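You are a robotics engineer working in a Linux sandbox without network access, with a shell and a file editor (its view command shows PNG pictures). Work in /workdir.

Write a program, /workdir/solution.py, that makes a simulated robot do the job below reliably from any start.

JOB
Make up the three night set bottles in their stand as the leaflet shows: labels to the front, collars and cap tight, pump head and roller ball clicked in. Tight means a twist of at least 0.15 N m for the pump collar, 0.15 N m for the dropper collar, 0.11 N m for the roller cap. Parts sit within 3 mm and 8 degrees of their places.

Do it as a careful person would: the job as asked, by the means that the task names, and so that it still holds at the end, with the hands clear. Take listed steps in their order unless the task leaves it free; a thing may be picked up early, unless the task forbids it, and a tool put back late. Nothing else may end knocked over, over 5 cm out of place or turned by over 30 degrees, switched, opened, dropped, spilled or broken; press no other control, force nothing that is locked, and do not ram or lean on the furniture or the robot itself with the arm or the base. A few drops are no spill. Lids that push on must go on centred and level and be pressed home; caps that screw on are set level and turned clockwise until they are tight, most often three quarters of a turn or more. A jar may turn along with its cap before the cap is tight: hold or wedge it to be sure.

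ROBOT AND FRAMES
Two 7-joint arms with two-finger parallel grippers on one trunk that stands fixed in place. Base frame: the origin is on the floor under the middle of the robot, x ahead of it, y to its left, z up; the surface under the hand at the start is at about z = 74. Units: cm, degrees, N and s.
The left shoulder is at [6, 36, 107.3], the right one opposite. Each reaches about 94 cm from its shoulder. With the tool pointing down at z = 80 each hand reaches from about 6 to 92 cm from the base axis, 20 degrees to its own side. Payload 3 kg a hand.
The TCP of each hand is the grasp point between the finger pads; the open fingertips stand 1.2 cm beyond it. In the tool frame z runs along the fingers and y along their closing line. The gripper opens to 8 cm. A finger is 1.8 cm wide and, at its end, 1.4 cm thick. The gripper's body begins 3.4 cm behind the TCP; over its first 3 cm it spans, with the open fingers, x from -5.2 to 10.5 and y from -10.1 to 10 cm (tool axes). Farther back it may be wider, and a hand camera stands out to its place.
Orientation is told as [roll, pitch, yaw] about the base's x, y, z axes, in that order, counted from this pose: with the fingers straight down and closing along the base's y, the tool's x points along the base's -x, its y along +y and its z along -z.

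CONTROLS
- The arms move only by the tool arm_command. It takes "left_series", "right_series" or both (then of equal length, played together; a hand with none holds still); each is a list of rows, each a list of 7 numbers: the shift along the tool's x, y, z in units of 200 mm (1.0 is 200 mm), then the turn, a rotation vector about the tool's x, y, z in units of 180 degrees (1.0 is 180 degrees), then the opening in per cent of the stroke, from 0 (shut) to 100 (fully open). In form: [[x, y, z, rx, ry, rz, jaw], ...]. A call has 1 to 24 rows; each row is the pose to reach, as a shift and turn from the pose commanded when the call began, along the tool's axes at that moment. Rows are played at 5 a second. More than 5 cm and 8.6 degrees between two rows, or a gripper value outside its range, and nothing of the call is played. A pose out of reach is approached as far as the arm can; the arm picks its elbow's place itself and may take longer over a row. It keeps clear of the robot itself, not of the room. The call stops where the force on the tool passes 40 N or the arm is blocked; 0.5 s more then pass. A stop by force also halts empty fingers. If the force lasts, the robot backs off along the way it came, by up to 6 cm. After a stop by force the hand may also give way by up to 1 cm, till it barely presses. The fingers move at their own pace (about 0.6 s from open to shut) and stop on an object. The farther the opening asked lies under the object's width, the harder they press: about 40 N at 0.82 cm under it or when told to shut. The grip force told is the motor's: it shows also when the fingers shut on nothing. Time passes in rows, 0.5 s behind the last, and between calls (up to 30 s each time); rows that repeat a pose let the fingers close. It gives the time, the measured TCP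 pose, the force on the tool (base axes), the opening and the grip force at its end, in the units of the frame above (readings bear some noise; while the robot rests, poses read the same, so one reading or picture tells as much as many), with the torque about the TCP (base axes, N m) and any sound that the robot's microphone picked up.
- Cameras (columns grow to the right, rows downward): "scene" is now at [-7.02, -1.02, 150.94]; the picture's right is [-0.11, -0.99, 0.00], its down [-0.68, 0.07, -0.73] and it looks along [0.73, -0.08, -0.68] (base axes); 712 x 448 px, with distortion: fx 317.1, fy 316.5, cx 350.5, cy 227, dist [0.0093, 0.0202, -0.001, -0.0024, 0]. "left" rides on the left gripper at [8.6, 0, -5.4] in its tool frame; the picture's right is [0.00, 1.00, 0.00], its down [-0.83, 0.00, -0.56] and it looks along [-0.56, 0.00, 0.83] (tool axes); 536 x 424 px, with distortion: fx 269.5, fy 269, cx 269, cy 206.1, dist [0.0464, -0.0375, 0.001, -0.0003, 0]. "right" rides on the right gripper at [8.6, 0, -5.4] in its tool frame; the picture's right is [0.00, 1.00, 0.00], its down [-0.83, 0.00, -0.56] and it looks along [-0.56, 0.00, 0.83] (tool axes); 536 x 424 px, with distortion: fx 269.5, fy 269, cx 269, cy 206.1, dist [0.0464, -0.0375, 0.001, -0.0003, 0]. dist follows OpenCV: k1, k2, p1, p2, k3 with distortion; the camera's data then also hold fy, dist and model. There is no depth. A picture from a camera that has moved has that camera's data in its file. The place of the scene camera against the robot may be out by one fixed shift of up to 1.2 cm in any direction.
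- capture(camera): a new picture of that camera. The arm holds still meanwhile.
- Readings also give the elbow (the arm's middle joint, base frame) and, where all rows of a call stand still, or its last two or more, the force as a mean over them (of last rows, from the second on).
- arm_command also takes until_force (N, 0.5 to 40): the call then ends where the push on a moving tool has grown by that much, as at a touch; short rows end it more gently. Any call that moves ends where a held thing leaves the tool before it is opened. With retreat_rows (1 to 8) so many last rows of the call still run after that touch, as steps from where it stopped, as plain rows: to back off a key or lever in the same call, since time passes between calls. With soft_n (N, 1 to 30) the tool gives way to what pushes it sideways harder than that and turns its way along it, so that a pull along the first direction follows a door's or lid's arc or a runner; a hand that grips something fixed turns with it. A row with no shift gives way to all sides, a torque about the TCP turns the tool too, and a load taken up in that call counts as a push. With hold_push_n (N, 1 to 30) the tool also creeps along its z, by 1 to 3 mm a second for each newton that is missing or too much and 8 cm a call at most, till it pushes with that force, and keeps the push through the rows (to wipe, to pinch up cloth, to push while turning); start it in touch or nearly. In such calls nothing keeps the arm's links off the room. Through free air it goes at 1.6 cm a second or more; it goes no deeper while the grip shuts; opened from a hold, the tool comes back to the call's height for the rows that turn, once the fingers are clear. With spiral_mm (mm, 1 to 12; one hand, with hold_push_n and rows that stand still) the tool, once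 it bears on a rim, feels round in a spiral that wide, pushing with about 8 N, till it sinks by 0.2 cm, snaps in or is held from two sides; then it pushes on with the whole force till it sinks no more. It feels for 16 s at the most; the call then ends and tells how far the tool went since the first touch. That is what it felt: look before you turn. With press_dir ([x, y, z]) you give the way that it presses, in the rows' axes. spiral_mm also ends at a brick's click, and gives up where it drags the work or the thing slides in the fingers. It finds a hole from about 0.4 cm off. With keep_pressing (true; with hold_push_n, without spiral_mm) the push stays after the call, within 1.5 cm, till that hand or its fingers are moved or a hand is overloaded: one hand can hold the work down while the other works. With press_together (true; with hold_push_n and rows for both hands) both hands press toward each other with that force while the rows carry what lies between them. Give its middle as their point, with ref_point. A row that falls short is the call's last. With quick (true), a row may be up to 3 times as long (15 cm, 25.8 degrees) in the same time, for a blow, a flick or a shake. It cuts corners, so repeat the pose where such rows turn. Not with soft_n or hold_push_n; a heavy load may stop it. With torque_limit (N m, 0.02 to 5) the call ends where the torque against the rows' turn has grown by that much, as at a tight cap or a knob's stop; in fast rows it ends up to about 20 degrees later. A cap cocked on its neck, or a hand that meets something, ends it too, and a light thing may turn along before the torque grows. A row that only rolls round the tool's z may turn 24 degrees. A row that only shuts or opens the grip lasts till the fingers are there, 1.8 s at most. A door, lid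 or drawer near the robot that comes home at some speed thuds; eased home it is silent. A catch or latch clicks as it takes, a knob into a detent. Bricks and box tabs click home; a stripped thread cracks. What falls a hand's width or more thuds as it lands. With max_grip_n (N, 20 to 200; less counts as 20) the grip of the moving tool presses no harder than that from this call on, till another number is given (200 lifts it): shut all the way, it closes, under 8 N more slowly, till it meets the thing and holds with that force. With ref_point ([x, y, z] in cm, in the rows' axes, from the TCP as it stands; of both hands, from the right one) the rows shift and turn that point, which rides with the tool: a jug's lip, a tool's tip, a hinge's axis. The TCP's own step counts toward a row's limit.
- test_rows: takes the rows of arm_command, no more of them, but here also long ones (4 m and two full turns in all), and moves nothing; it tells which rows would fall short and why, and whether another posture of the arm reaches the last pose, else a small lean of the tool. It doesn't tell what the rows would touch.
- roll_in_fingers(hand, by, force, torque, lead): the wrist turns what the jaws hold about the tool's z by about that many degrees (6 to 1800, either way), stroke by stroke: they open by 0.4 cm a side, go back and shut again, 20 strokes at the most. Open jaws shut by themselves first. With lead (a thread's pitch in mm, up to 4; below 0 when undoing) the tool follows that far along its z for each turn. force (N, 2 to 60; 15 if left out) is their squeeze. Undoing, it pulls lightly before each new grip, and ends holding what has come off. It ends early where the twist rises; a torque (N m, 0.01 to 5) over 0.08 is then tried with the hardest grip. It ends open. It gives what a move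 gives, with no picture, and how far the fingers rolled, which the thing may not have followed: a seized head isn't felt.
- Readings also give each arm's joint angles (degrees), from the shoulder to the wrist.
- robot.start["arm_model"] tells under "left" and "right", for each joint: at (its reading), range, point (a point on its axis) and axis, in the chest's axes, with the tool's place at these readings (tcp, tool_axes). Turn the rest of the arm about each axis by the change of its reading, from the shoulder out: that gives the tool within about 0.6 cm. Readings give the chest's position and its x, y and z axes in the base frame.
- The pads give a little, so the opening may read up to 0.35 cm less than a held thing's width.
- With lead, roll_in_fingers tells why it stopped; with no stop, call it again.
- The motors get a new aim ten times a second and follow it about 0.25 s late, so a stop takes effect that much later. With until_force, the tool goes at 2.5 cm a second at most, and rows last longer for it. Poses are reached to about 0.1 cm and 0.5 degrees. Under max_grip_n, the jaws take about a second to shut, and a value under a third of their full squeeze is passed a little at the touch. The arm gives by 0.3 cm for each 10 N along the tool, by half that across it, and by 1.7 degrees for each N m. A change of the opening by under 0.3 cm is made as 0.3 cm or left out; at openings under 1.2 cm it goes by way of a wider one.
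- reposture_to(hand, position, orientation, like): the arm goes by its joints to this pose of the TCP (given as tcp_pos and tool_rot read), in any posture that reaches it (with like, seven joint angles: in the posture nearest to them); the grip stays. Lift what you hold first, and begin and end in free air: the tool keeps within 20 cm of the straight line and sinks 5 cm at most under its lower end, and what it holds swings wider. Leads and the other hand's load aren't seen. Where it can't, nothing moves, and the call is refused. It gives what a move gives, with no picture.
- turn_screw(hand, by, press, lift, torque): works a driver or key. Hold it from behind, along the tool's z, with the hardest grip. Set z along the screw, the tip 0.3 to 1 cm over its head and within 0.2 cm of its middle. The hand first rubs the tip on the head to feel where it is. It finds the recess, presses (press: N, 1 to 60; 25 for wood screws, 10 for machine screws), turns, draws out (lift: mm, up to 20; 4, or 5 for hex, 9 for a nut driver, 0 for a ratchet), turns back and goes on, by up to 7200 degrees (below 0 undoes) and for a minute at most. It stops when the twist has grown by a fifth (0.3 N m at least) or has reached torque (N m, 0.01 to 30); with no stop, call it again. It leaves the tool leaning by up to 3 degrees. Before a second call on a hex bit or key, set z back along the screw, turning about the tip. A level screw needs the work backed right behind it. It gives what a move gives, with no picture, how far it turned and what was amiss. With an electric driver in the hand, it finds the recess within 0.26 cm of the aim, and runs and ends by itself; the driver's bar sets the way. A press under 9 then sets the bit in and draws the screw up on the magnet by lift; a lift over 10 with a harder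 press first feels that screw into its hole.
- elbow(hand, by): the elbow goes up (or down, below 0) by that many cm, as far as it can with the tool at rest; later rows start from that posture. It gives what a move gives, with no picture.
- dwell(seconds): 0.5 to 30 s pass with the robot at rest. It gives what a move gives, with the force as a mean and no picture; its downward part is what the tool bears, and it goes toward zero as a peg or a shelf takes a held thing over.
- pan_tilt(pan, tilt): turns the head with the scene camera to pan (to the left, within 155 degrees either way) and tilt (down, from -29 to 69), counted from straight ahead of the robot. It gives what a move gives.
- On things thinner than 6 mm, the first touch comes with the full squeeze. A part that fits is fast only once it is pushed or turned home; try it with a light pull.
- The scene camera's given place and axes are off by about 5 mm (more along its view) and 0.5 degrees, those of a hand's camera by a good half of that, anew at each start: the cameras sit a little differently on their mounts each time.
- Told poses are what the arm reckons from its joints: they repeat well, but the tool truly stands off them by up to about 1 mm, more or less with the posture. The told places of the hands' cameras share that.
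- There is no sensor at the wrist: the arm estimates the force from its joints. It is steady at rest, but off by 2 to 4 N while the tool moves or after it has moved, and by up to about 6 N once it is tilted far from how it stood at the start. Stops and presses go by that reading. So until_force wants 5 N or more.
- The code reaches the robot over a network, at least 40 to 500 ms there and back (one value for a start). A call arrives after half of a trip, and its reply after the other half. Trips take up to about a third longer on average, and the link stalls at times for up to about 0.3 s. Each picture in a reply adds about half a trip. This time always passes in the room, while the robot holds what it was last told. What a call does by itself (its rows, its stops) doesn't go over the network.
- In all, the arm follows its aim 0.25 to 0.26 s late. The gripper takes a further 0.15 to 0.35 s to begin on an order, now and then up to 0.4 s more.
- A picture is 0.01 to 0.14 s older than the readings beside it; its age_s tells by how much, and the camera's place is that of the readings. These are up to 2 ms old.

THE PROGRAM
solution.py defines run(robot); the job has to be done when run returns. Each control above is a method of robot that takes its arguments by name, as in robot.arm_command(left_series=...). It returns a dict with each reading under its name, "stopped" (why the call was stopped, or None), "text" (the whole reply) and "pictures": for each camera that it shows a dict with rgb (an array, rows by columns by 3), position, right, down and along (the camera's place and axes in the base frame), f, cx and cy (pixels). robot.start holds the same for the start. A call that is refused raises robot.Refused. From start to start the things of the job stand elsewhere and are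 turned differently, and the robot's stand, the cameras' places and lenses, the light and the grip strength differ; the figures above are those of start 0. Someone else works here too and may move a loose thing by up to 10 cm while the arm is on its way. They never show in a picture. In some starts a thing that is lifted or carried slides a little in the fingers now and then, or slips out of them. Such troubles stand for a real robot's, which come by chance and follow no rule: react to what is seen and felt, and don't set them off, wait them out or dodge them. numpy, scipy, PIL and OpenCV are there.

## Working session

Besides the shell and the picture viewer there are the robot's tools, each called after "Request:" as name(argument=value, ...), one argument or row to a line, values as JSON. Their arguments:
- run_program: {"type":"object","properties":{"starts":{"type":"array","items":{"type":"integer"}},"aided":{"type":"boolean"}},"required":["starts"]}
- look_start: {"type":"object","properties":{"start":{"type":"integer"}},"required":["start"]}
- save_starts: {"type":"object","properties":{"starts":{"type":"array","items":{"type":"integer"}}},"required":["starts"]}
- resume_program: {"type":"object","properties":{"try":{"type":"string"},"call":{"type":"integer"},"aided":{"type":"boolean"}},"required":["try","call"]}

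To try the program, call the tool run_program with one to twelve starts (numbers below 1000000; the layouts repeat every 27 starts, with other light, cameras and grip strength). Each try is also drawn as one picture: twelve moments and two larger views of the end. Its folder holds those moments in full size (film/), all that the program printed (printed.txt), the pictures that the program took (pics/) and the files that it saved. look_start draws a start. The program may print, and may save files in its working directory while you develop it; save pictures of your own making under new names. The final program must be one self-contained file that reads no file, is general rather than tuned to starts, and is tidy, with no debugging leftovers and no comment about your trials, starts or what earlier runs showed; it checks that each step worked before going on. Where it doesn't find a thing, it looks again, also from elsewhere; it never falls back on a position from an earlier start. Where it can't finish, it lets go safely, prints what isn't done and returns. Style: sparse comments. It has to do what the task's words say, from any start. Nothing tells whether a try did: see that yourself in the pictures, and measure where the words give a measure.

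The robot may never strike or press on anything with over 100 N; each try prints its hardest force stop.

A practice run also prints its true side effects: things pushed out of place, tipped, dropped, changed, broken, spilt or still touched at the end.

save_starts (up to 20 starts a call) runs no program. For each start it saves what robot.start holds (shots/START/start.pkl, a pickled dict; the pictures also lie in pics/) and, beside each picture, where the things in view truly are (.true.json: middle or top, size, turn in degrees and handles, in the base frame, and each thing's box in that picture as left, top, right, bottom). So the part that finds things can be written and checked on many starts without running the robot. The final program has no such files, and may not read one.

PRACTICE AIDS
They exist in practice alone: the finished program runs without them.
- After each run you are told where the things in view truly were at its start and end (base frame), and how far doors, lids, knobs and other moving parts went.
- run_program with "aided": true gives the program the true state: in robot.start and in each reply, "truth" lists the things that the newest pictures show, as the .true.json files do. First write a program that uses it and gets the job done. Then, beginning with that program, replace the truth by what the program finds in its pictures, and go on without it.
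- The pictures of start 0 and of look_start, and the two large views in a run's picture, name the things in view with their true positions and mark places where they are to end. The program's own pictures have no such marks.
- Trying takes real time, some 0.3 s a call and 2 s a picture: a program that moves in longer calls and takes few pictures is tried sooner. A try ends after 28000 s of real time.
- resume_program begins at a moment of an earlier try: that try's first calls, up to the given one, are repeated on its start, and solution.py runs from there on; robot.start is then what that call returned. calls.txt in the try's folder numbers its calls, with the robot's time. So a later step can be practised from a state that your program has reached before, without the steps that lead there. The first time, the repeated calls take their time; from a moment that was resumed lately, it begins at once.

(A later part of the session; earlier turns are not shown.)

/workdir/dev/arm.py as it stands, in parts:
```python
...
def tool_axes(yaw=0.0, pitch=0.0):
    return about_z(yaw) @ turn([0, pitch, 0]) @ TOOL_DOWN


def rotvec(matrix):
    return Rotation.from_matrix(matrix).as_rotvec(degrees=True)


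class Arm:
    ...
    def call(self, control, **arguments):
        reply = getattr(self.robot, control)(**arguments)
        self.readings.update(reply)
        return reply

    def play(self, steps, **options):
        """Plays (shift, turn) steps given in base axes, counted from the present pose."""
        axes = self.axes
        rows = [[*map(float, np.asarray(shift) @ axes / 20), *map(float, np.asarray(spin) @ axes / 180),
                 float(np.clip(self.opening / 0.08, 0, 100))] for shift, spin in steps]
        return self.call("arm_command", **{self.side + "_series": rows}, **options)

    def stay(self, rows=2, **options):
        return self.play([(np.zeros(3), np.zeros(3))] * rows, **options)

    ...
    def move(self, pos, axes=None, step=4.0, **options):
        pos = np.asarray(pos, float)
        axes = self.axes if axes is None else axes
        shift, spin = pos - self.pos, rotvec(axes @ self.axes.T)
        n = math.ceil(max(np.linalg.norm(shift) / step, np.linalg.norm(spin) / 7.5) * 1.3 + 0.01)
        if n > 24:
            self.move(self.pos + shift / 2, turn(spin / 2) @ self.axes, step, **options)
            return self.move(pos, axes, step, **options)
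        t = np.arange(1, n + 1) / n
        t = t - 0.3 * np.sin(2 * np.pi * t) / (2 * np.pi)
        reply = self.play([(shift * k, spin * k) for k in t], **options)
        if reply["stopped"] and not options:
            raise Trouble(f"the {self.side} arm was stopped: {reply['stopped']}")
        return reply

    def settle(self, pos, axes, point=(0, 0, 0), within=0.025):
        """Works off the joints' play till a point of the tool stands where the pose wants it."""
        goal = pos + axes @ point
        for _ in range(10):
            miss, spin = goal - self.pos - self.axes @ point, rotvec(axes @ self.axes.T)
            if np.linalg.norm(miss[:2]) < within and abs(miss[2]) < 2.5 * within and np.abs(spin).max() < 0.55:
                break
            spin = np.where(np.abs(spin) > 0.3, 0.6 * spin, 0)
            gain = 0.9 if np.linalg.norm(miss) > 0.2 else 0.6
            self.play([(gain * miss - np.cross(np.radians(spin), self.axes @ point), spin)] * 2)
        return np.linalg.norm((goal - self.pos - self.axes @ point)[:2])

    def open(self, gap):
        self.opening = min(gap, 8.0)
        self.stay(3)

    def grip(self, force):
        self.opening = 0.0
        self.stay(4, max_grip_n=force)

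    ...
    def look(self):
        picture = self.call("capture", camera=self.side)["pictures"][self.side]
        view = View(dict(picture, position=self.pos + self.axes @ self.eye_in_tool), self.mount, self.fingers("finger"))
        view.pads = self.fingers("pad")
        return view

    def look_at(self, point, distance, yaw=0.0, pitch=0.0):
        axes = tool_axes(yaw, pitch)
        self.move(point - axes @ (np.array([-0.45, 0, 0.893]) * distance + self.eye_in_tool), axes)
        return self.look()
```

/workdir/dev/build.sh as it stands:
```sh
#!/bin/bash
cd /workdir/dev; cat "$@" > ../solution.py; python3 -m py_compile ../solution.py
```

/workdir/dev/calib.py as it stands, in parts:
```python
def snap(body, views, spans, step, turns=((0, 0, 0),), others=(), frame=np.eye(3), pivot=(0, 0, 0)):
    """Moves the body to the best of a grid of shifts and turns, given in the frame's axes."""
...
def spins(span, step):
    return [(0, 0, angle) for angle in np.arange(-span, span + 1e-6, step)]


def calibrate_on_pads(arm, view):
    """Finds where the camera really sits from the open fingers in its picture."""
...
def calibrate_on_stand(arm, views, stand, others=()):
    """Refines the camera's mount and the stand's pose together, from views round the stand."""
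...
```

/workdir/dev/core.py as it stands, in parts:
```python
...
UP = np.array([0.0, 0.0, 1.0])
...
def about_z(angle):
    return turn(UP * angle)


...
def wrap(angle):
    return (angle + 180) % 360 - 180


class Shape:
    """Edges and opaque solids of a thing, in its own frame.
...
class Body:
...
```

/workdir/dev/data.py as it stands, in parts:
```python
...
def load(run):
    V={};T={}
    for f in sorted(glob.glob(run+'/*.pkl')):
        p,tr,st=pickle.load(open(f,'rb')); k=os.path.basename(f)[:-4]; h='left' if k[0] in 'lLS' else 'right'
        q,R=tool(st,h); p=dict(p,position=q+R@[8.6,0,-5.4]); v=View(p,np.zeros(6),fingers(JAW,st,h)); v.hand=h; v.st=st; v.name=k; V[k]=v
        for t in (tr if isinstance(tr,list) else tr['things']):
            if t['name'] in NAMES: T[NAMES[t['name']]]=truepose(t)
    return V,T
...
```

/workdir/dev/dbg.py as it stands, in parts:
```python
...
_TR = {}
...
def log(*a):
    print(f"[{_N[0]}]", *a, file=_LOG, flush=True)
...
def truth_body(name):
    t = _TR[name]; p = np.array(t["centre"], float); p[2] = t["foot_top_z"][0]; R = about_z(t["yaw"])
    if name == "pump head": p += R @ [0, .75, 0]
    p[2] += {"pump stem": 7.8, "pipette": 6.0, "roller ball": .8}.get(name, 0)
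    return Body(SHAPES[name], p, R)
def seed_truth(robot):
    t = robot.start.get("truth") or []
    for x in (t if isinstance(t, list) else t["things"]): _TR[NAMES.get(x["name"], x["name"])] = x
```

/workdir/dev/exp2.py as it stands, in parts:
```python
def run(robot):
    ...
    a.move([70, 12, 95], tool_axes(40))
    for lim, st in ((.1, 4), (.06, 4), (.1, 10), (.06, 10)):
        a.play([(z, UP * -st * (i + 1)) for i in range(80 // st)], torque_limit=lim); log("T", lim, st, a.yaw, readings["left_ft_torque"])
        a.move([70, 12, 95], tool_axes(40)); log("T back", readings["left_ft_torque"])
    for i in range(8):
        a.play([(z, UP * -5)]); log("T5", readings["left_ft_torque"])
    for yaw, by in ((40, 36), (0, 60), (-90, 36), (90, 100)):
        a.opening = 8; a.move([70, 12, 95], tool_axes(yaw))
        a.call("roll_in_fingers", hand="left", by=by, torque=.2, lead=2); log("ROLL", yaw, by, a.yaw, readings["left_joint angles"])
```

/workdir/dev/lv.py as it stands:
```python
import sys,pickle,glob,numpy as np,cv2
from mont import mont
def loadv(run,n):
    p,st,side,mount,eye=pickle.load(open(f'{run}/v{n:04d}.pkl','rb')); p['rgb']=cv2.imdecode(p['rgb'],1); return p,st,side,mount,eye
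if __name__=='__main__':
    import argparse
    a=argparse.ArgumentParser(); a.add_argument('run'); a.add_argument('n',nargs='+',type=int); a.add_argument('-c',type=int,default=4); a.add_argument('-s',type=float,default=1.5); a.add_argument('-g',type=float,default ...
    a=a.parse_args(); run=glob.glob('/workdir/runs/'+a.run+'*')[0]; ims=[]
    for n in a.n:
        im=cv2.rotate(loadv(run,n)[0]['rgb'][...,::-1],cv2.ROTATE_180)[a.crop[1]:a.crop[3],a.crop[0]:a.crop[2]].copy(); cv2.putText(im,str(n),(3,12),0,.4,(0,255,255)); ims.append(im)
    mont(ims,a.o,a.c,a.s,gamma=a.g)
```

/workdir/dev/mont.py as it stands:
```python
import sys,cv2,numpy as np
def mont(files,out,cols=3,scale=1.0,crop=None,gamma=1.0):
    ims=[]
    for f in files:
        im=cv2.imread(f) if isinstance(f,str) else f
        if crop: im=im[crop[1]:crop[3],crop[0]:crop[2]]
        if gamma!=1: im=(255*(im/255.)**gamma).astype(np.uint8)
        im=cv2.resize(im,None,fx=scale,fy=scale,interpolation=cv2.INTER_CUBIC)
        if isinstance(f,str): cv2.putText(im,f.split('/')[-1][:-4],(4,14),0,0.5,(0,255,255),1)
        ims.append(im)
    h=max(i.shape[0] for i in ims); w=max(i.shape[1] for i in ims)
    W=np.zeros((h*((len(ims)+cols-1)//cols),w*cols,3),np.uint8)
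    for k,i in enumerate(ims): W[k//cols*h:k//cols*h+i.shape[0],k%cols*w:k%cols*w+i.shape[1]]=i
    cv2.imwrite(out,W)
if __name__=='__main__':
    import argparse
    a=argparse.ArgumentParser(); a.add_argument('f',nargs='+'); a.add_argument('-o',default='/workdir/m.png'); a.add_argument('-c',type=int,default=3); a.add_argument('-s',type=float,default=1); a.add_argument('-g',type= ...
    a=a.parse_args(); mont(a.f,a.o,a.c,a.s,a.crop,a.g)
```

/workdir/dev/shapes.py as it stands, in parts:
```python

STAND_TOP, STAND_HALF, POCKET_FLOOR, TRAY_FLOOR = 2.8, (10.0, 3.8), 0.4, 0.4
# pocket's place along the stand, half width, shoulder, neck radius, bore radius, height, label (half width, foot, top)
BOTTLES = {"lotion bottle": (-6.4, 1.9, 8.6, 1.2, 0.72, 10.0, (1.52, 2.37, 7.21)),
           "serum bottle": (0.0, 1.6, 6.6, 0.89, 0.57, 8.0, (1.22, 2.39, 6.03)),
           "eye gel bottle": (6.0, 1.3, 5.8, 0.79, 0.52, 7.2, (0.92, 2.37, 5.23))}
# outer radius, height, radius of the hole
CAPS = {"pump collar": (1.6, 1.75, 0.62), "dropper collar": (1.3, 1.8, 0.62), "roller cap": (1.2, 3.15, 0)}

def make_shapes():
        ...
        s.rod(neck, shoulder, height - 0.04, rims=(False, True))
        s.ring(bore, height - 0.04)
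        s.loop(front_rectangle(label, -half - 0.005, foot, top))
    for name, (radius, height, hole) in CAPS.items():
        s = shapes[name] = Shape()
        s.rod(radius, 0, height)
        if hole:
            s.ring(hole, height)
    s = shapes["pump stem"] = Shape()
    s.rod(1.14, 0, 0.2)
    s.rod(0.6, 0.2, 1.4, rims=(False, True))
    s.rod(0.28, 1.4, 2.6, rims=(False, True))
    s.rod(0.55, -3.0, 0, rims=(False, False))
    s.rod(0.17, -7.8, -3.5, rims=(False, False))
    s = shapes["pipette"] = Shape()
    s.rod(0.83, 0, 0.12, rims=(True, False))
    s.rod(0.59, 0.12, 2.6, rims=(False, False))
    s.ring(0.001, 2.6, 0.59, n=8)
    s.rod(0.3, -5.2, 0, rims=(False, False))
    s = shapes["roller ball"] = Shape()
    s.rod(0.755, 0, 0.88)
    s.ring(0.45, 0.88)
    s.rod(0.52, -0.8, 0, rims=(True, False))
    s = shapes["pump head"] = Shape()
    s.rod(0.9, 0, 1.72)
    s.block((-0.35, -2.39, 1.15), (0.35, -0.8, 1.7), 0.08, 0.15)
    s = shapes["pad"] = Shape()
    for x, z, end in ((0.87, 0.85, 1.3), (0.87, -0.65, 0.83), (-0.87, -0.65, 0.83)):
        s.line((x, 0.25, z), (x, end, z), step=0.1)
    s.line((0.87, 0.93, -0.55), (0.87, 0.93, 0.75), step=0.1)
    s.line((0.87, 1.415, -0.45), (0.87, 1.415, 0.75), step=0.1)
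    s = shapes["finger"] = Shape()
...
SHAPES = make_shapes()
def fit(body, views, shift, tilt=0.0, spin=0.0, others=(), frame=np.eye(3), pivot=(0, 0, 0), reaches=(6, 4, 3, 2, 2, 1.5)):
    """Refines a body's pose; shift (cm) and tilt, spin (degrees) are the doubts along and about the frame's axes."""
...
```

```bash
cd /workdir/dev
sed -i 's/STAND_TOP, STAND_HALF, POCKET_FLOOR, TRAY_FLOOR = 2.8, (10.0, 3.8), 0.4, 0.4/STAND_TOP, STAND_HALF, POCKET_FLOOR, TRAY_FLOOR = 2.8, (10.0, 3.8), 0.8, 0.4/' shapes.py
python3 - <<'EOF'
s=open('arm.py').read()
i=s.index('    def settle('); j=s.index('    def open(')
s=s[:i]+'''    def settle(self, pos, axes, point=(0, 0, 0), within=0.03):
        """Hops till a point of the tool stands where the pose wants it; the arm ignores smaller steps."""
        goal = pos + axes @ point
        for attempt in range(8):
            miss, spin = goal - self.pos - self.axes @ point, rotvec(axes @ self.axes.T)
            askew = np.linalg.norm(spin) > 0.5 and attempt < 3
            if np.linalg.norm(miss[:2]) < within + 0.003 * attempt and abs(miss[2]) < 0.12 and not askew:
                break
            spin = spin * askew
            shift = miss * (0.7 if np.linalg.norm(miss) < 0.15 else 1) - np.cross(np.radians(spin), self.axes @ point)
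            self.play([(shift + 0.25 * UP, spin + UP * askew), (shift, spin)])

'''+s[j:]
open('arm.py','w').write(s)
EOF
cat > exp3.py <<'EOF'


def run(robot):
    seed_truth(robot)
    readings = dict(robot.start)
    L, R = Arm(robot, readings, "left"), Arm(robot, readings, "right")
    def home(a):
        a.move([*a.pos[:2], max(a.pos[2], 97)]); a.opening = 8; a.move([50, 42 * a.sign, 102], tool_axes())
    home(L); home(R)
    stand, level = {}, {}
    for a in (R, L):
        s = stand[a] = truth_body("stand"); top = s.world((0, 0, STAND_TOP))
        v = a.look_at(top, 26); sp = calibrate_on_pads(a, v); snap(s, [v], (1, 1, 0), .1, spins(2, 1))
        vs = [v, a.look_at(top, 20, -75 * a.sign), a.look_at(top, 20, 40 * a.sign, -15)]
        sh = calibrate_on_stand(a, vs, s); log("CALIB", a.side, a.mount, sp, sh, s.pos, s.yaw)
        level[a] = s.pos[2] - 74; home(a)
    placed = {}
    def T(*names):
        for n in names: t = _TR[n]; log("TRUE", n, t["centre"], t["foot_top_z"], t["yaw"], t.get("tilt"), {k: v for k, v in t.items() if k not in ("name", "centre", "size", "foot_top_z", "yaw", "tilt", "box")})

    def views(a, c, yaw, floor):
        d = max(16, (floor - c[2] + 5.4) / .893)
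        a.move([*a.pos[:2], max(a.pos[2], 95)])
        return [a.look_at(c, d, yaw + (60 if yaw < -5 else -60)), a.look_at(c, d, yaw)]

    def pick(a, name, height, yaw, width, force, rnd=True):
        b = truth_body(name); b.pos[2] += level[a]
        a.opening = 8
        others = []
        if name in ("pump stem", "pipette", "roller ball"):
            t = Shape(); t.rods.append((0, 0, {"pump stem": .95, "pipette": .8, "roller ball": .95}[name], -9, -.02)); others = [Body(t, b.pos, np.eye(3))]
        vs = views(a, b.world((0, 0, height)), yaw, 89.5)
        p0 = b.pos.copy()
        snap(b, vs, (.5, .5, 0), .05, others=others)
        sh = fit(b, vs, (.3, .3, .05), 0, 0 if rnd else 3, others, reaches=(3, 2, 2, 1.5))
        log("PICK", name, "share", sh, b.pos, "d", b.pos - p0, b.yaw)
        axes = tool_axes(yaw if rnd else yaw + wrap(b.yaw - _TR[name]["yaw"])); p = b.world((0, 0, height))
        a.opening = width + 1.4
        a.move([p[0], p[1], a.pos[2]], axes); a.move(p + UP * .3, axes, 2.5); a.settle(p, axes, within=.06)
        a.grip(force)
        hp, ha = (b.pos - a.pos) @ a.axes, a.axes.T @ b.axes
        log("grasp", hp); hp[1] = 0
        a.shift([0, 0, 2], .5); a.move([*p[:2], 97], step=3)
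        return name, hp, ha

    def world(a, held):
        return Body(SHAPES[held[0]], a.pos + a.axes @ held[1], a.axes @ held[2])

    def in_hand(a, held, v):
        name, hp, ha = held
        h = world(a, held); pivot = -hp @ ha
        sc = snap(h, [v], (.12, 0, (-.3, 1.5)), .06, [(0, k, 0) for k in (-6, -3, 0, 3, 6)], frame=a.axes, pivot=pivot)
        sh = fit(h, [v], (.1, .03, .2), (.3, 3), .3, frame=a.axes, pivot=pivot, reaches=(3, 2, 2, 1.5))
        hp2, ha2 = (h.pos - a.pos) @ a.axes, a.axes.T @ h.axes
        d = a.axes.T @ (h.world(pivot) - a.pos)
        log("HELD", name, "moved", d, rotvec(ha2 @ ha.T).round(1), "score", round(sc, 2), round(sh, 2), "gap", a.gap)
        return (name, hp2, ha2) if abs(d[2]) > .3 else held

    def hover(a, held, pos, yaw, lead, lift=.25):
        def goal():
            w = world(a, held)
            A = about_z(yaw) @ about_z(-w.yaw) @ w.axes
            A = about_z(yaw) @ held[2].T
            return pos - A @ (held[1] + held[2] @ lead), A
        P, A = goal()
        a.move([P[0], P[1], max(a.pos[2], P[2] + 3)], A, 3); a.move(P + UP * 2.5, A, 2)
        held = in_hand(a, held, a.look())
        P, A = goal(); P = P + UP * lift
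        a.move(P + UP * .25, A, 1); a.settle(P, A, held[1] + held[2] @ lead)
        log("hover miss", world(a, held).world(lead) - pos)
        return held

    def measure(a, name, yaw, floor=93):
        b = placed[name]; s = stand[a]; H = BOTTLES[name][5]
        a.opening = 8
        vs = views(a, b.world((0, 0, H - 1)), yaw, floor)
        b.pos = s.world((BOTTLES[name][0], 0, POCKET_FLOOR)); b.axes = s.axes.copy()
        sh = fit(b, vs, (.05, .05, .1), 1, 1, [s] + list(placed.values()), reaches=(4, 3, 2, 2, 1.5))
        log("BOTTLE", name, (b.pos - s.pos) @ s.axes, "mouth", (b.world((0, 0, H)) - s.pos) @ s.axes, sh); T(name)
        return b.world((0, 0, H))

    def down(a, held, goal_z, push=8, spiral=3):
        left = lambda: world(a, held).pos[2] - goal_z
        if left() > 2.5: a.shift([0, 0, 1.5 - left()], .3, until_force=6)
        r = a.shift([0, 0, -min(left() + .4, 2.4)], .1, until_force=6); log("DOWN", held[0], "left", round(left(), 2))
        if not r["stopped"]: r = a.shift([0, 0, -max(left(), 0) - .4], .1, until_force=6); log("DOWN", held[0], "left", round(left(), 2))
        if left() > .25:
            a.look(); T(held[0])
            a.stay(2, hold_push_n=push, spiral_mm=spiral); log("SPIRAL", held[0], "left", round(left(), 2))
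            r = a.shift([0, 0, -min(max(left(), 0) + .4, 2.4)], .1, until_force=6); log("DOWN", held[0], "left", round(left(), 2))
        a.look(); T(held[0])

    def leave(a, name, width):
        a.open(width + .8); a.shift([0, 0, 4], 1); a.look(); T(name)

    def put_bottle(a, name, yaw_off, depth):
        at, half, sh, neck, bore, H, _ = BOTTLES[name]
        held = pick(a, name, sh - depth, _TR[name]["yaw"] + 90 + yaw_off, 2 * half, 30, False)
        s = stand[a]
        held = hover(a, held, s.world((at, 0, STAND_TOP)), s.yaw, np.zeros(3))
        down(a, held, s.pos[2] + POCKET_FLOOR); leave(a, name, 2 * half)
        placed[name] = world(a, held)

    def insert(a, name, mouth, height, width, lead, yaw, goal, force=20, pickyaw=0, **k):
        held = pick(a, name, height, pickyaw, width, force, name != "pump head")
        w = world(a, held)
        held = hover(a, held, mouth, w.yaw + yaw - a.yaw if name != "pump head" else yaw, np.array([0, 0, -lead]))
        down(a, held, goal, **k)
        return held

    def roll(a, name, by, torque, n=3):
        for i in range(n):
            r = a.call("roll_in_fingers", hand=a.side, by=by, force=15, torque=torque, lead=3); a.opening = a.gap; a.look(); T(name)
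            if "stopped:" in r["text"]: break

    put_bottle(L, "lotion bottle", 0, 1.4); home(L)
    put_bottle(R, "serum bottle", 90, .7); home(R)
    put_bottle(L, "eye gel bottle", 0, .8)
    a = L; sy = stand[a].yaw + 90
    mouth = measure(a, "lotion bottle", sy)
    held = insert(a, "pump stem", mouth, 1.5, 1.2, 7.8, sy, mouth[2], push=12); leave(a, "pump stem", 1.2)
    held = insert(a, "pump collar", mouth + UP * 2.6, 1.75, 3.2, 0, sy, mouth[2] - .9)
    roll(a, "pump collar", 720, .2); leave(a, "pump collar", 3.6)
    held = insert(a, "pump head", mouth + UP * 2.6, 1.5, 1.8, 0, stand[a].yaw, mouth[2] + 1.5, force=40, pickyaw=_TR["pump head"]["yaw"] + 90, push=10, spiral=2)
    for f in (15, 25, 35):
        a.shift([0, 0, -1.5], .1, until_force=f); a.look(); T("pump head", "pump stem")
        if "click" in readings["text"]: break
    leave(a, "pump head", 1.8); home(L)
    a = R; sy = stand[a].yaw + 180
    mouth = measure(a, "serum bottle", sy, 95)
    held = insert(a, "pipette", mouth, 1.7, 1.2, 6.0, sy, mouth[2], push=12); leave(a, "pipette", 1.2)
    held = insert(a, "dropper collar", mouth + UP * 3.2, 2.1, 2.6, 0, sy + 50, mouth[2] - .9)
    for i in range(12):
        z0 = a.pos[2]
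        r = a.play([(UP * -.3 * (k + 1) * 4 / 360, UP * -4 * (k + 1)) for k in range(24)], torque_limit=.3); st = r["stopped"]
        a.look(); T("dropper collar")
        if st: break
        a.open(3.4); a.move(a.pos, tool_axes(sy + 50)); a.grip(20)
    leave(a, "dropper collar", 2.6)
    sy -= 90
    mouth = measure(a, "eye gel bottle", sy, 95)
    held = insert(a, "roller ball", mouth, 1.32, 1.5, .8, sy, mouth[2] + .3, force=40, push=10, spiral=2)
    for f in (15, 25, 35):
        a.shift([0, 0, -1.2], .1, until_force=f); a.look(); T("roller ball")
        if "click" in readings["text"]: break
    leave(a, "roller ball", 1.5)
    held = insert(a, "roller cap", mouth + UP * 1.3, 3.0, 2.4, 0, sy, mouth[2] - .9)
    roll(a, "roller cap", 720, .15); leave(a, "roller cap", 2.8)
    a.move([*a.pos[:2], 97]); a.look_at(stand[a].world((0, 0, 8)), 24); home(R)
EOF
python3 - <<'EOF'
s=open('/workdir/dev/exp3.py').read()
s=s.replace('''        a.shift([0, 0, -1.5], .1, until_force=f); a.look(); T("pump head", "pump stem")
        if "click" in readings["text"]: break''','''        r = a.shift([0, 0, -1.5], .1, until_force=f); a.look(); T("pump head", "pump stem")
        if "click" in r["text"]: break''').replace('''        a.shift([0, 0, -1.2], .1, until_force=f); a.look(); T("roller ball")
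        if "click" in readings["text"]: break''','''        r = a.shift([0, 0, -1.2], .1, until_force=f); a.look(); T("roller ball")
        if "click" in r["text"]: break''')
open('/workdir/dev/exp3.py','w').write(s)
EOF
./build.sh core.py shapes.py arm.py calib.py dbg.py exp3.py; cd ..; python3 - <<'EOF'
import json,glob,numpy as np
for i in range(27):
    th={}
    for f in glob.glob(f'/workdir/shots/{i}/pics/*.true.json'):
        t=json.load(open(f))
        for x in (t if isinstance(t,list) else t['things']): th[x['name']]=x
    s=th['bottle stand']; c=np.array(s['centre'][:2]); a=np.radians(s['yaw']); u=np.array([np.cos(a),np.sin(a)])
    d=lambda p,sg: round(float(np.linalg.norm(np.array(p[:2])-[6,36*sg])),1)
    g=lambda n,sg: d(th[n]['centre'],sg) if n in th else None
    print(i,c,s['yaw'],'pockets L-lot',d(c-6.4*u,1),'L-gel',d(c+6*u,1),'R-ser',d(c,-1),'R-gel',d(c+6*u,-1),'| parts',g('lotion bottle',1),g('eye gel bottle',1),g('pump stem',1),g('serum bottle',-1),g('dropper pipette',-1))
EOF
```

```text
0 [73.5 -5.7] -97.0 pockets L-lot 76.9 L-gel 82.0 R-ser 74.0 R-gel 71.1 | parts 71.4 74.5 70.7 71.8 71.5
1 [75.2 -6.1] -91.0 pockets L-lot 78.0 L-gel 84.2 R-ser 75.4 R-gel 73.1 | parts 70.9 73.4 70.7 74.4 None
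2 [77.3 10.1] -94.0 pockets L-lot 74.4 L-gel 77.7 R-ser 84.9 R-gel 81.4 | parts 75.1 75.3 76.2 78.5 76.0
3 [72.9  4.2] -94.0 pockets L-lot 72.0 L-gel 76.5 R-ser 78.0 R-gel 74.8 | parts 70.0 71.0 70.7 74.3 73.6
4 [73.7 -6. ] -92.0 pockets L-lot 76.7 L-gel 82.8 R-ser 74.0 R-gel 71.6 | parts 72.4 74.4 72.5 71.1 71.2
5 [73.5  4. ] -88.0 pockets L-lot 72.0 L-gel 77.6 R-ser 78.5 R-gel 75.8 | parts 71.5 71.5 72.7 74.5 72.4
6 [78.5 -5.5] -84.0 pockets L-lot 80.0 L-gel 87.2 R-ser 78.7 R-gel 77.1 | parts 75.9 78.2 75.7 77.6 75.3
7 [ 80. -10.] -90.0 pockets L-lot 83.9 L-gel 90.4 R-ser 78.4 R-gel 76.7 | parts 77.9 80.6 77.4 75.5 79.5
8 [75. -5.] -90.0 pockets L-lot 77.2 L-gel 83.5 R-ser 75.6 R-gel 73.4 | parts 71.6 73.6 71.7 71.7 71.7
9 [74.7 -5.7] -92.0 pockets L-lot 77.4 L-gel 83.5 R-ser 75.1 R-gel 72.7 | parts 75.9 78.2 75.7 76.1 75.5
10 [76.4 -4.9] -101.0 pockets L-lot 79.5 L-gel 83.6 R-ser 77.0 R-gel 73.7 | parts 75.9 78.2 75.7 77.7 77.4
11 [78.2  4.2] -86.0 pockets L-lot 76.1 L-gel 81.9 R-ser 82.6 R-gel 80.3 | parts 75.0 76.0 75.7 77.9 75.6
12 [75.  5.] -90.0 pockets L-lot 73.3 L-gel 78.3 R-ser 80.3 R-gel 77.4 | parts 70.0 71.0 70.7 75.5 72.5
13 [72.2  5.5] -86.0 pockets L-lot 70.0 L-gel 76.0 R-ser 78.1 R-gel 75.5 | parts 70.0 71.0 70.7 72.9 74.4
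14 [72.  -9.2] -91.0 pockets L-lot 76.7 L-gel 83.4 R-ser 71.2 R-gel 69.1 | parts 71.9 75.0 71.2 73.3 72.5
15 [74.3  4.5] -87.0 pockets L-lot 72.5 L-gel 78.2 R-ser 79.4 R-gel 76.8 | parts 69.7 71.1 69.9 74.8 73.0
16 [72.2  0.3] -88.0 pockets L-lot 72.2 L-gel 78.4 R-ser 75.5 R-gel 73.0 | parts 70.3 72.0 70.5 71.9 72.7
17 [72.3 -5.3] -83.0 pockets L-lot 74.3 L-gel 82.0 R-ser 73.1 R-gel 71.5 | parts 70.9 73.4 70.7 73.1 71.2
18 [ 72.6 -11.2] -90.0 pockets L-lot 78.1 L-gel 85.2 R-ser 71.1 R-gel 69.2 | parts 72.0 75.4 71.2 71.3 73.2
19 [75.  0.] -90.0 pockets L-lot 75.1 L-gel 80.8 R-ser 77.8 R-gel 75.2 | parts 71.9 73.1 72.3 72.3 69.9
20 [72.   0.4] -93.0 pockets L-lot 72.5 L-gel 77.7 R-ser 75.4 R-gel 72.4 | parts 70.3 72.0 None 74.3 70.9
21 [81.9 -8.4] 160.0 pockets L-lot 94.2 L-gel 82.0 R-ser 80.8 R-gel 76.3 | parts 78.5 79.5 79.0 75.5 78.4
22 [ 75. -10.] -90.0 pockets L-lot 79.6 L-gel 86.4 R-ser 73.7 R-gel 71.8 | parts 71.9 75.0 71.2 70.8 70.6
23 [80.  5.] -90.0 pockets L-lot 78.0 L-gel 82.7 R-ser 84.6 R-gel 81.9 | parts 75.0 76.0 75.7 79.9 75.0
24 [70.4 10.4] -91.0 pockets L-lot 67.3 L-gel 71.6 R-ser 79.4 R-gel 75.9 | parts 70.1 70.3 71.2 75.3 72.3
25 [73.1 -6. ] -90.0 pockets L-lot 76.0 L-gel 82.5 R-ser 73.5 R-gel 71.3 | parts 72.2 74.1 72.2 71.3 73.7
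26 [72. -6.] -84.0 pockets L-lot 74.4 L-gel 82.1 R-ser 72.5 R-gel 70.8 | parts 70.9 73.4 70.7 70.9 72.1
```

Request:
run_program(
  starts=[3,13,20],
  aided=true,
)

```text
start 3: the program crashed; ended at 429 s after 174 calls; force stops 0; side effects: none; picture: runs/011_start3/film.png
truly, at the start (base frame, cm): bottle stand middle [72.9, 4.2, 75.4], turned -94.0 degrees; lotion bottle middle [76.0, 34.5, 79.4], turned -76.0 degrees; serum bottle middle [77.2, -14.7, 78.4], turned -104.0 degrees; eye gel bottle middle [76.0, 24.0, 78.0], turned -102.0 degrees; pump stem middle [76.5, 41.0, 79.8], turned -90.0 degrees; dropper pipette middle [79.5, -31.5, 79.2], turned -84.0 degrees; pump collar middle [69.0, 37.0, 75.3], turned -90.0 degrees; pump head middle [69.2, 27.8, 75.3], turned -20.0 degrees; dropper collar middle [70.6, -18.9, 75.3], turned -84.0 degrees; roller ball middle [72.6, -32.3, 75.7], turned -84.0 degrees; roller cap middle [75.2, -24.5, 76.0], turned -84.0 degrees; left serum tray middle [73.0, 31.5, 78.2], turned -90.0 degrees; right serum tray middle [75.0, -22.5, 77.3], turned -84.0 degrees
truly, at the end (base frame, cm): bottle stand middle [72.9, 4.2, 75.4], turned -94.0 degrees; lotion bottle middle [73.4, 10.6, 79.8], turned -95.0 degrees; serum bottle middle [72.9, 4.2, 78.8], turned -94.0 degrees; eye gel bottle middle [72.5, -1.8, 78.4], turned -94.0 degrees; pump stem middle [73.5, 10.6, 83.1], turned -143.0 degrees; dropper pipette middle [79.5, -31.5, 79.2], turned -84.0 degrees; pump collar middle [73.4, 10.6, 85.4], turned -28.0 degrees; pump head middle [69.2, 27.8, 75.3], turned -20.0 degrees; dropper collar middle [70.6, -18.9, 75.3], turned -84.0 degrees; roller ball middle [72.6, -32.3, 75.7], turned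 -84.0 degrees; roller cap middle [75.2, -24.5, 76.0], turned -84.0 degrees; left serum tray middle [73.0, 31.5, 78.2], turned -90.0 degrees; night set leaflet middle [105.0, 15.0, 87.3], turned -88.0 degrees; right serum tray middle [75.0, -22.5, 77.3], turned -84.0 degrees
Traceback (most recent call last):
  File "solution.py", line 665, in run
    held = insert(a, "pump head", mouth + UP * 2.6, 1.5, 1.8, 0, stand[a].yaw, mouth[2] + 1.5, force=40, pickyaw=_TR["pump head"]["yaw"] + 90, push=10, spiral=2)
  File "solution.py", line 646, in insert
    held = pick(a, name, height, pickyaw, width, force, name != "pump head")
  File "solution.py", line 580, in pick
    a.move([p[0], p[1], a.pos[2]], axes); a.move(p + UP * .3, axes, 2.5); a.settle(p, axes, within=.06)
                                                                          ~~~~~~~~^^^^^^^^^^^^^^^^^^^^^
  File "solution.py", line 437, in settle
    self.play([(shift + 0.25 * UP, spin + UP * askew), (shift, spin)])
    ~~~~~~~~~^^^^^^^^^^^^^^^^^^^^^^^^^^^^^^^^^^^^^^^^^^^^^^^^^^^^^^^^^
  File "solution.py", line 402, in play
    return self.call("arm_command", **{self.side + "_series": rows}, **options)
           ~~~~~~~~~^^^^^^^^^^^^^^^^^^^^^^^^^^^^^^^^^^^^^^^^^^^^^^^^^^^^^^^^^^^
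  File "solution.py", line 520, in _dcall
    r = _call(self, control, **k); _N[0] += 1
  File "solution.py", line 393, in call
    reply = getattr(self.robot, control)(**arguments)
Refused: row 1 steps farther than a row can; nothing moved

start 13: the program crashed; ended at 441 s after 166 calls; force stops 0; side effects: none; picture: runs/011_start13/film.png
truly, at the start (base frame, cm): bottle stand middle [72.2, 5.5, 75.4], turned -86.0 degrees; lotion bottle middle [76.0, 34.5, 79.4], turned -76.0 degrees; serum bottle middle [75.9, -15.3, 78.4], turned -97.0 degrees; eye gel bottle middle [76.0, 24.0, 78.0], turned -102.0 degrees; pump stem middle [76.5, 41.0, 79.8], turned -90.0 degrees; dropper pipette middle [80.3, -31.7, 79.2], turned -77.0 degrees; pump collar middle [69.0, 37.0, 75.3], turned -90.0 degrees; pump head middle [69.3, 27.8, 75.3], turned -20.0 degrees; dropper collar middle [69.9, -20.3, 75.3], turned -77.0 degrees; roller ball middle [73.5, -33.3, 75.7], turned -77.0 degrees; roller cap middle [75.2, -25.2, 76.0], turned -77.0 degrees; left serum tray middle [73.0, 31.5, 78.2], turned -90.0 degrees
truly, at the end (base frame, cm): bottle stand middle [72.2, 5.5, 75.4], turned -86.0 degrees; lotion bottle middle [71.7, 11.9, 79.8], turned -86.0 degrees; serum bottle middle [72.2, 5.5, 78.8], turned -85.0 degrees; eye gel bottle middle [72.6, -0.5, 78.4], turned -86.0 degrees; pump stem middle [71.8, 11.9, 83.1], turned -95.0 degrees; dropper pipette middle [80.3, -31.7, 79.2], turned -77.0 degrees; pump collar middle [71.7, 11.8, 85.4], turned -100.0 degrees; pump head middle [69.3, 27.8, 75.3], turned -20.0 degrees; dropper collar middle [69.9, -20.3, 75.3], turned -77.0 degrees; roller ball middle [73.5, -33.3, 75.7], turned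 -77.0 degrees; roller cap middle [75.2, -25.2, 76.0], turned -77.0 degrees; left serum tray middle [73.0, 31.5, 78.2], turned -90.0 degrees; night set leaflet middle [101.5, 17.4, 87.3], turned -92.0 degrees; right serum tray middle [74.7, -23.2, 77.3], turned -77.0 degrees
Traceback (most recent call last):
  File "solution.py", line 665, in run
    held = insert(a, "pump head", mouth + UP * 2.6, 1.5, 1.8, 0, stand[a].yaw, mouth[2] + 1.5, force=40, pickyaw=_TR["pump head"]["yaw"] + 90, push=10, spiral=2)
  File "solution.py", line 646, in insert
    held = pick(a, name, height, pickyaw, width, force, name != "pump head")
  File "solution.py", line 580, in pick
    a.move([p[0], p[1], a.pos[2]], axes); a.move(p + UP * .3, axes, 2.5); a.settle(p, axes, within=.06)
                                                                          ~~~~~~~~^^^^^^^^^^^^^^^^^^^^^
  File "solution.py", line 437, in settle
    self.play([(shift + 0.25 * UP, spin + UP * askew), (shift, spin)])
    ~~~~~~~~~^^^^^^^^^^^^^^^^^^^^^^^^^^^^^^^^^^^^^^^^^^^^^^^^^^^^^^^^^
  File "solution.py", line 402, in play
    return self.call("arm_command", **{self.side + "_series": rows}, **options)
           ~~~~~~~~~^^^^^^^^^^^^^^^^^^^^^^^^^^^^^^^^^^^^^^^^^^^^^^^^^^^^^^^^^^^
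  File "solution.py", line 520, in _dcall
    r = _call(self, control, **k); _N[0] += 1
  File "solution.py", line 393, in call
    reply = getattr(self.robot, control)(**arguments)
Refused: row 1 steps farther than a row can; nothing moved

start 20: the program crashed; ended at 447 s after 171 calls; force stops 0; side effects: none; picture: runs/011_start20/film.png
truly, at the start (base frame, cm): bottle stand middle [72.0, 0.4, 75.4], turned -93.0 degrees; lotion bottle middle [76.0, 29.5, 79.4], turned -76.0 degrees; serum bottle middle [78.4, -19.2, 78.4], turned -117.0 degrees; eye gel bottle middle [76.0, 19.0, 78.0], turned -102.0 degrees; dropper pipette middle [76.9, -36.1, 79.2], turned -97.0 degrees; pump collar middle [69.0, 32.0, 75.3], turned -90.0 degrees; pump head middle [69.2, 22.8, 75.3], turned -20.0 degrees; dropper collar middle [71.0, -21.8, 75.3], turned -97.0 degrees; roller ball middle [70.0, -35.3, 75.7], turned -97.0 degrees; roller cap middle [74.3, -28.2, 76.0], turned -97.0 degrees; right serum tray middle [74.5, -26.2, 77.3], turned -97.0 degrees; left serum tray middle [73.0, 26.5, 78.2], turned -90.0 degrees
truly, at the end (base frame, cm): bottle stand middle [71.9, 0.4, 75.4], turned -93.0 degrees; lotion bottle middle [72.2, 6.8, 79.8], turned -93.0 degrees; serum bottle middle [71.9, 0.3, 78.8], turned -93.0 degrees; eye gel bottle middle [71.6, -5.6, 78.4], turned -93.0 degrees; pump stem middle [72.3, 6.8, 83.1], turned 41.0 degrees; dropper pipette middle [76.9, -36.1, 79.2], turned -97.0 degrees; pump collar middle [72.2, 6.8, 85.4], turned -78.0 degrees; pump head middle [69.2, 22.8, 75.3], turned -20.0 degrees; dropper collar middle [71.0, -21.8, 75.3], turned -97.0 degrees; roller ball middle [70.0, -35.3, 75.7],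 turned -97.0 degrees; roller cap middle [74.3, -28.2, 76.0], turned -97.0 degrees; left serum tray middle [73.0, 26.5, 78.2], turned -90.0 degrees; night set leaflet middle [105.3, 0.4, 87.3], turned -101.0 degrees; right serum tray middle [74.5, -26.2, 77.3], turned -97.0 degrees
Traceback (most recent call last):
  File "solution.py", line 665, in run
    held = insert(a, "pump head", mouth + UP * 2.6, 1.5, 1.8, 0, stand[a].yaw, mouth[2] + 1.5, force=40, pickyaw=_TR["pump head"]["yaw"] + 90, push=10, spiral=2)
  File "solution.py", line 646, in insert
    held = pick(a, name, height, pickyaw, width, force, name != "pump head")
  File "solution.py", line 580, in pick
    a.move([p[0], p[1], a.pos[2]], axes); a.move(p + UP * .3, axes, 2.5); a.settle(p, axes, within=.06)
                                                                          ~~~~~~~~^^^^^^^^^^^^^^^^^^^^^
  File "solution.py", line 437, in settle
    self.play([(shift + 0.25 * UP, spin + UP * askew), (shift, spin)])
    ~~~~~~~~~^^^^^^^^^^^^^^^^^^^^^^^^^^^^^^^^^^^^^^^^^^^^^^^^^^^^^^^^^
  File "solution.py", line 402, in play
    return self.call("arm_command", **{self.side + "_series": rows}, **options)
           ~~~~~~~~~^^^^^^^^^^^^^^^^^^^^^^^^^^^^^^^^^^^^^^^^^^^^^^^^^^^^^^^^^^^
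  File "solution.py", line 520, in _dcall
    r = _call(self, control, **k); _N[0] += 1
  File "solution.py", line 393, in call
    reply = getattr(self.robot, control)(**arguments)
Refused: row 1 steps farther than a row can; nothing moved
```

```bash
cd /workdir && grep -E "^\[[0-9]+\] [A-Zgh]|roll0|spiral" runs/011_start3/log.txt | sed -E 's/ +/ /g' | cut -c1-290 | sed -n 1,90p; tail -4 runs/011_start3/log.txt | cut -c1-300
```

```text
[10] CALIB right [-0.238 -0.24 0.147 -0.035 -0.379 0.246] 0.9188689589500427 0.8833271265029907 [72.921 4.227 73.98 ] -94.23590000166853
[18] CALIB left [ 0.023 0.031 -0.457 0.149 0.103 -0.105] 0.7985130548477173 0.7157046794891357 [72.92 4.178 74.012] -94.34569276368182
[25] PICK lotion bottle share 0.6218595504760742 [76.01 34.473 74.478] d [ 0.01 -0.027 0.066] -76.43809595775352
[30] grasp [ 0.008 -0.008 7.152]
[35] HELD lotion bottle moved [-0.066 -0.045 0.048] [ 0.1 0.4 -0.1] score 0.53 0.64 gap 3.81
[37] hover miss [0.018 0.004 0.227]
[38] DOWN lotion bottle left 1.77
[39] TRUE lotion bottle [73.4, 10.5, 81.5] [76.5, 86.5] -94.0 0 {}
[40] 70s l arm_2 {'hold_push_n': 8, 'spiral_mm': 3} p[73.39 10.57 82.02] r[0.2, 0.1, -5.1] F[0.0, -1.6, 2.9] Tz0.02 g3.81/32.0 the left tool went since the first touch: [-0.03, 0.06, -1.67] stopped in row 2 (left hand): it sank and bears again, or is held from two sides; the commanded pose
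[40] SPIRAL lotion bottle left 0.06
[41] DOWN lotion bottle left 0.06
[42] TRUE lotion bottle [73.4, 10.6, 79.8] [74.8, 84.8] -95.0 0 {}
[45] TRUE lotion bottle [73.4, 10.6, 79.8] [74.8, 84.8] -95.0 0 {}
[52] PICK serum bottle share 0.716131865978241 [ 77.21 -14.69 74.416] d [0.01 0.01 0.035] -104.41427841827164
[58] grasp [-0.019 0.028 5.944]
[63] HELD serum bottle moved [-0.017 0.014 -0.079] [ 0.1 -0.5 0. ] score 0.66 0.72 gap 3.21
[65] hover miss [0.011 0.01 0.326]
[66] DOWN serum bottle left 0.05
[67] DOWN serum bottle left 0.05
[68] TRUE serum bottle [72.9, 4.2, 78.8] [74.8, 82.8] -94.0 0 {}
[71] TRUE serum bottle [72.9, 4.2, 78.8] [74.8, 82.8] -94.0 0 {}
[78] PICK eye gel bottle share 0.5836926698684692 [76.03 23.99 74.419] d [ 0.03 -0.01 0.007] -101.30757494296856
[82] grasp [ 0.006 -0.039 4.921]
[87] HELD eye gel bottle moved [ 0.044 -0.013 -0.056] [-0. -0.3 -0. ] score 0.62 0.78 gap 2.59
[92] hover miss [ 0.011 -0.001 0.298]
[93] DOWN eye gel bottle left -0.0
[94] DOWN eye gel bottle left -0.0
[95] TRUE eye gel bottle [72.5, -1.8, 78.4] [74.8, 82.0] -94.0 0 {}
[98] TRUE eye gel bottle [72.5, -1.8, 78.4] [74.8, 82.0] -94.0 0 {}
[103] BOTTLE lotion bottle [-6.407 0.021 0.827] mouth [-6.384 0.013 10.827] 0.6330425143241882
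[103] TRUE lotion bottle [73.4, 10.6, 79.8] [74.8, 84.8] -95.0 0 {}
[108] PICK pump stem share 0.5095046758651733 [76.472 41.017 82.47 ] d [-0.028 0.017 0.059] -90.00000000000009
[113] grasp [ 0.046 -0.026 1.44 ]
[118] HELD pump stem moved [-0.126 -0.004 0.06 ] [ 0.1 -4.4 0. ] score 0.51 0.48 gap 1.08
[125] hover miss [-0.001 0.018 0.252]
[127] DOWN pump stem left 0.97
[128] TRUE pump stem [73.5, 10.5, 83.1] [77.9, 88.3] -76.0 0 {}
[129] 216s l arm_2 {'hold_push_n': 12, 'spiral_mm': 3} p[73.56 10.38 87.18] r[0.2, 0.2, -3.0] F[1.3, 4.0, 9.0] Tz-0.17 g1.11/18.1 the left tool went since the first touch: [0.04, -0.15, -0.05]
[129] SPIRAL pump stem left 0.9
[130] DOWN pump stem left 0.94
[131] TRUE pump stem [73.4, 10.3, 83.2] [78.0, 88.4] -77.0 0 {}
[134] TRUE pump stem [73.5, 10.6, 83.1] [77.9, 88.4] -77.0 2 {}
[139] PICK pump collar share 0.6525318026542664 [69.069 36.991 74.409] d [ 0.069 -0.009 -0.003] -90.00000000000009
[143] grasp [0.004 0.018 1.681]
[148] HELD pump collar moved [-0.125 0.005 -0.012] [-0. 2. 0.] score 0.46 0.3 gap 3.13
[150] hover miss [ 0.009 -0.005 0.29 ]
[152] DOWN pump collar left 0.52
[153] TRUE pump collar [73.4, 10.6, 85.4] [84.4, 86.3] -102.0 2 {}
[154] 267s l arm_2 {'hold_push_n': 8, 'spiral_mm': 3} p[73.31 10.61 85.95] r[0.1, 0.0, -4.7] F[0.8, -1.2, 10.5] Tz0.11 g3.08/16.8 the left tool went since the first touch: [-0.17, 0.02, -0.18]
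[154] SPIRAL pump collar left 0.33
[155] DOWN pump collar left 0.34
[156] TRUE pump collar [73.3, 10.6, 85.4] [84.4, 86.3] -108.0 2 {}
[157] 312s l roll0 {'hand': 'left', 'by': 720, 'force': 15, 'torque': 0.2, 'lead': 3} p[73.25 10.73 85.99] r[-0.3, -0.2, 175.2] F[-1.2, -1.2, 0.2] Tz-0.08 g4.78/0.0 fingers rolled: 720.0 strokes: 5
[158] TRUE pump collar [73.6, 10.8, 86.5] [85.0, 88.0] -115.0 17 {}
[159] 364s l roll0 {'hand': 'left', 'by': 720, 'force': 15, 'torque': 0.2, 'lead': 3} p[73.22 10.66 85.98] r[-1.1, -0.2, 175.3] F[-0.1, -0.3, 0.9] Tz-0.02 g4.94/0.1 fingers rolled: 720.0 strokes: 5
[160] TRUE pump collar [73.3, 10.6, 85.4] [84.4, 86.4] -55.0 2 {}
[161] 417s l roll0 {'hand': 'left', 'by': 720, 'force': 15, 'torque': 0.2, 'lead': 3} p[73.31 10.7 85.87] r[-1.3, -0.5, 175.5] F[-1.8, 0.6, 0.7] Tz-0.04 g4.86/0.0 fingers rolled: 720.0 strokes: 5
[162] TRUE pump collar [73.4, 10.6, 85.4] [84.5, 86.3] -28.0 1 {}
[165] TRUE pump collar [73.4, 10.6, 85.4] [84.5, 86.3] -28.0 1 {}
[171] PICK pump head share 0.755987823009491 [69.541 28.522 74.406] d [ 0.085 0.017 -0.005] -20.57846386672058
[171]   capture left
[171] PICK pump head share 0.755987823009491 [69.541 28.522 74.406] d [ 0.085  0.017 -0.005] -20.57846386672058
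[172]   428s l arm_6  p[71.1  18.93 92.53] r[-0.6, -0.7, 99.7] F[-0.8, -0.8, 3.0] Tz0.04 g5.24/0.0 left hand out of reach, approached as far as the arm can: row 1 (row 1: joint 7 at its end (1 is at the shoulder); short by 1.2 cm and 4.0 degrees)
[173]   428s l arm_10  p[71.1  18.99 92.39] r[-0.6, -0.7, 99.7] F[-0.7, 0.2, 0.4] Tz-0.14 g3.21/0.0 left hand out of reach, approached as far as the arm can: row 1 (row 1: joint 7 at its end (1 is at the shoulder); short by 1.2 cm and 2.0 degrees)
```

```bash
cd /workdir && ls *.png dev/*.png 2>/dev/null; ls runs/002_start1/pics runs/004_start22/pics runs/005_start12/pics | head -80 | tr '\n' ' '; cd dev; python3 lv.py 011_start3 118 128 134 -c 3 -s 4 --crop 215 110 325 290 -g 0.55
```

```text
m.png
m2.png
m3.png
runs/002_start1/pics: 000_left.json 000_left.png 000_right.json 000_right.png 000_scene.json 000_scene.png  runs/004_start22/pics: 000_left.json 000_left.png 000_right.json 000_right.png 000_scene.json 000_scene.png 002_left.json 002_left.png 004_left.json 004_left.png 007_left.json 007_left.png 009_left.json 009_left.png 011_left.json 011_left.png 013_left.json 013_left.png 016_left.json 016_left.png 018_left.json 018_left.png 020_left.json 020_left.png 022_left.json 022_left.png  runs/005_start12/pics: 000_left.json 000_left.png 000_right.json 000_right.png 000_scene.json 000_scene.png 003_left.json 003_left.png 006_left.json 006_left.png 008_left.json 008_left.png 010_left.json 010_left.png 013_left.json 013_left.png 015_left.json 015_left.png 017_left.json 017_left.png 020_left.json 020_left.png 022_left.json 022_left.png 024_left.json 024_left.png 027_left.json 027_left.png 031_right.json 031_right.png 033_right.json 033_right.png 035_right.json 035_right.png 038_right.json 038_right.png 040_right.json 040_right.png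 042_right.json 042_right.png 045_right.json 045_right.png 
```

View /workdir/m.png

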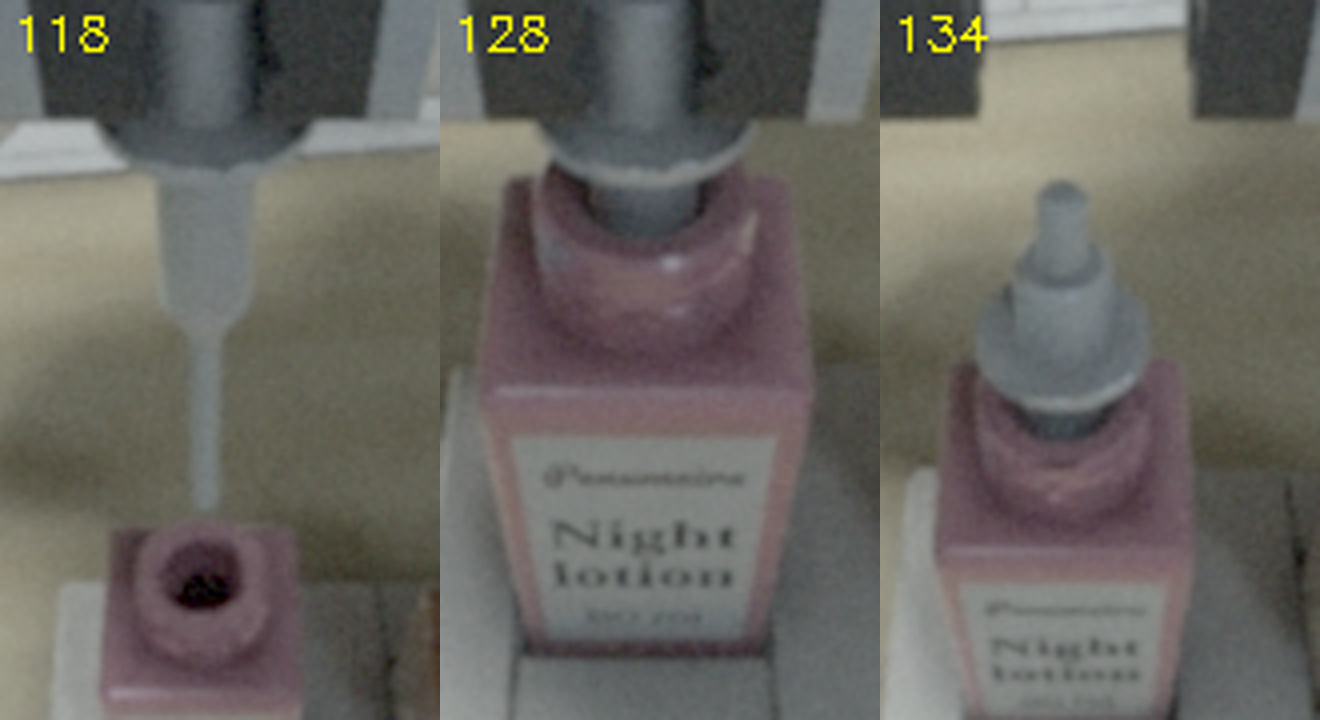

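```bash
cd /workdir && python3 - <<'EOF'
import cv2,glob,numpy as np
fs=sorted(glob.glob('runs/004_start22/pics/*left.png'))+sorted(glob.glob('runs/005_start12/pics/*left.png'))
ims=[]
for f in fs:
    im=cv2.rotate(cv2.imread(f),cv2.ROTATE_180); im=cv2.resize(im,(179,141),interpolation=cv2.INTER_AREA); cv2.putText(im,f.split('/')[1][:3]+'_'+f.split('/')[-1][:3],(2,12),0,.4,(0,255,255)); ims.append(im)
while len(ims)%8: ims.append(ims[0]*0)
cv2.imwrite('m.png',np.vstack([np.hstack(ims[i:i+8]) for i in range(0,len(ims),8)]))
EOF
```

```text
(no output)
```

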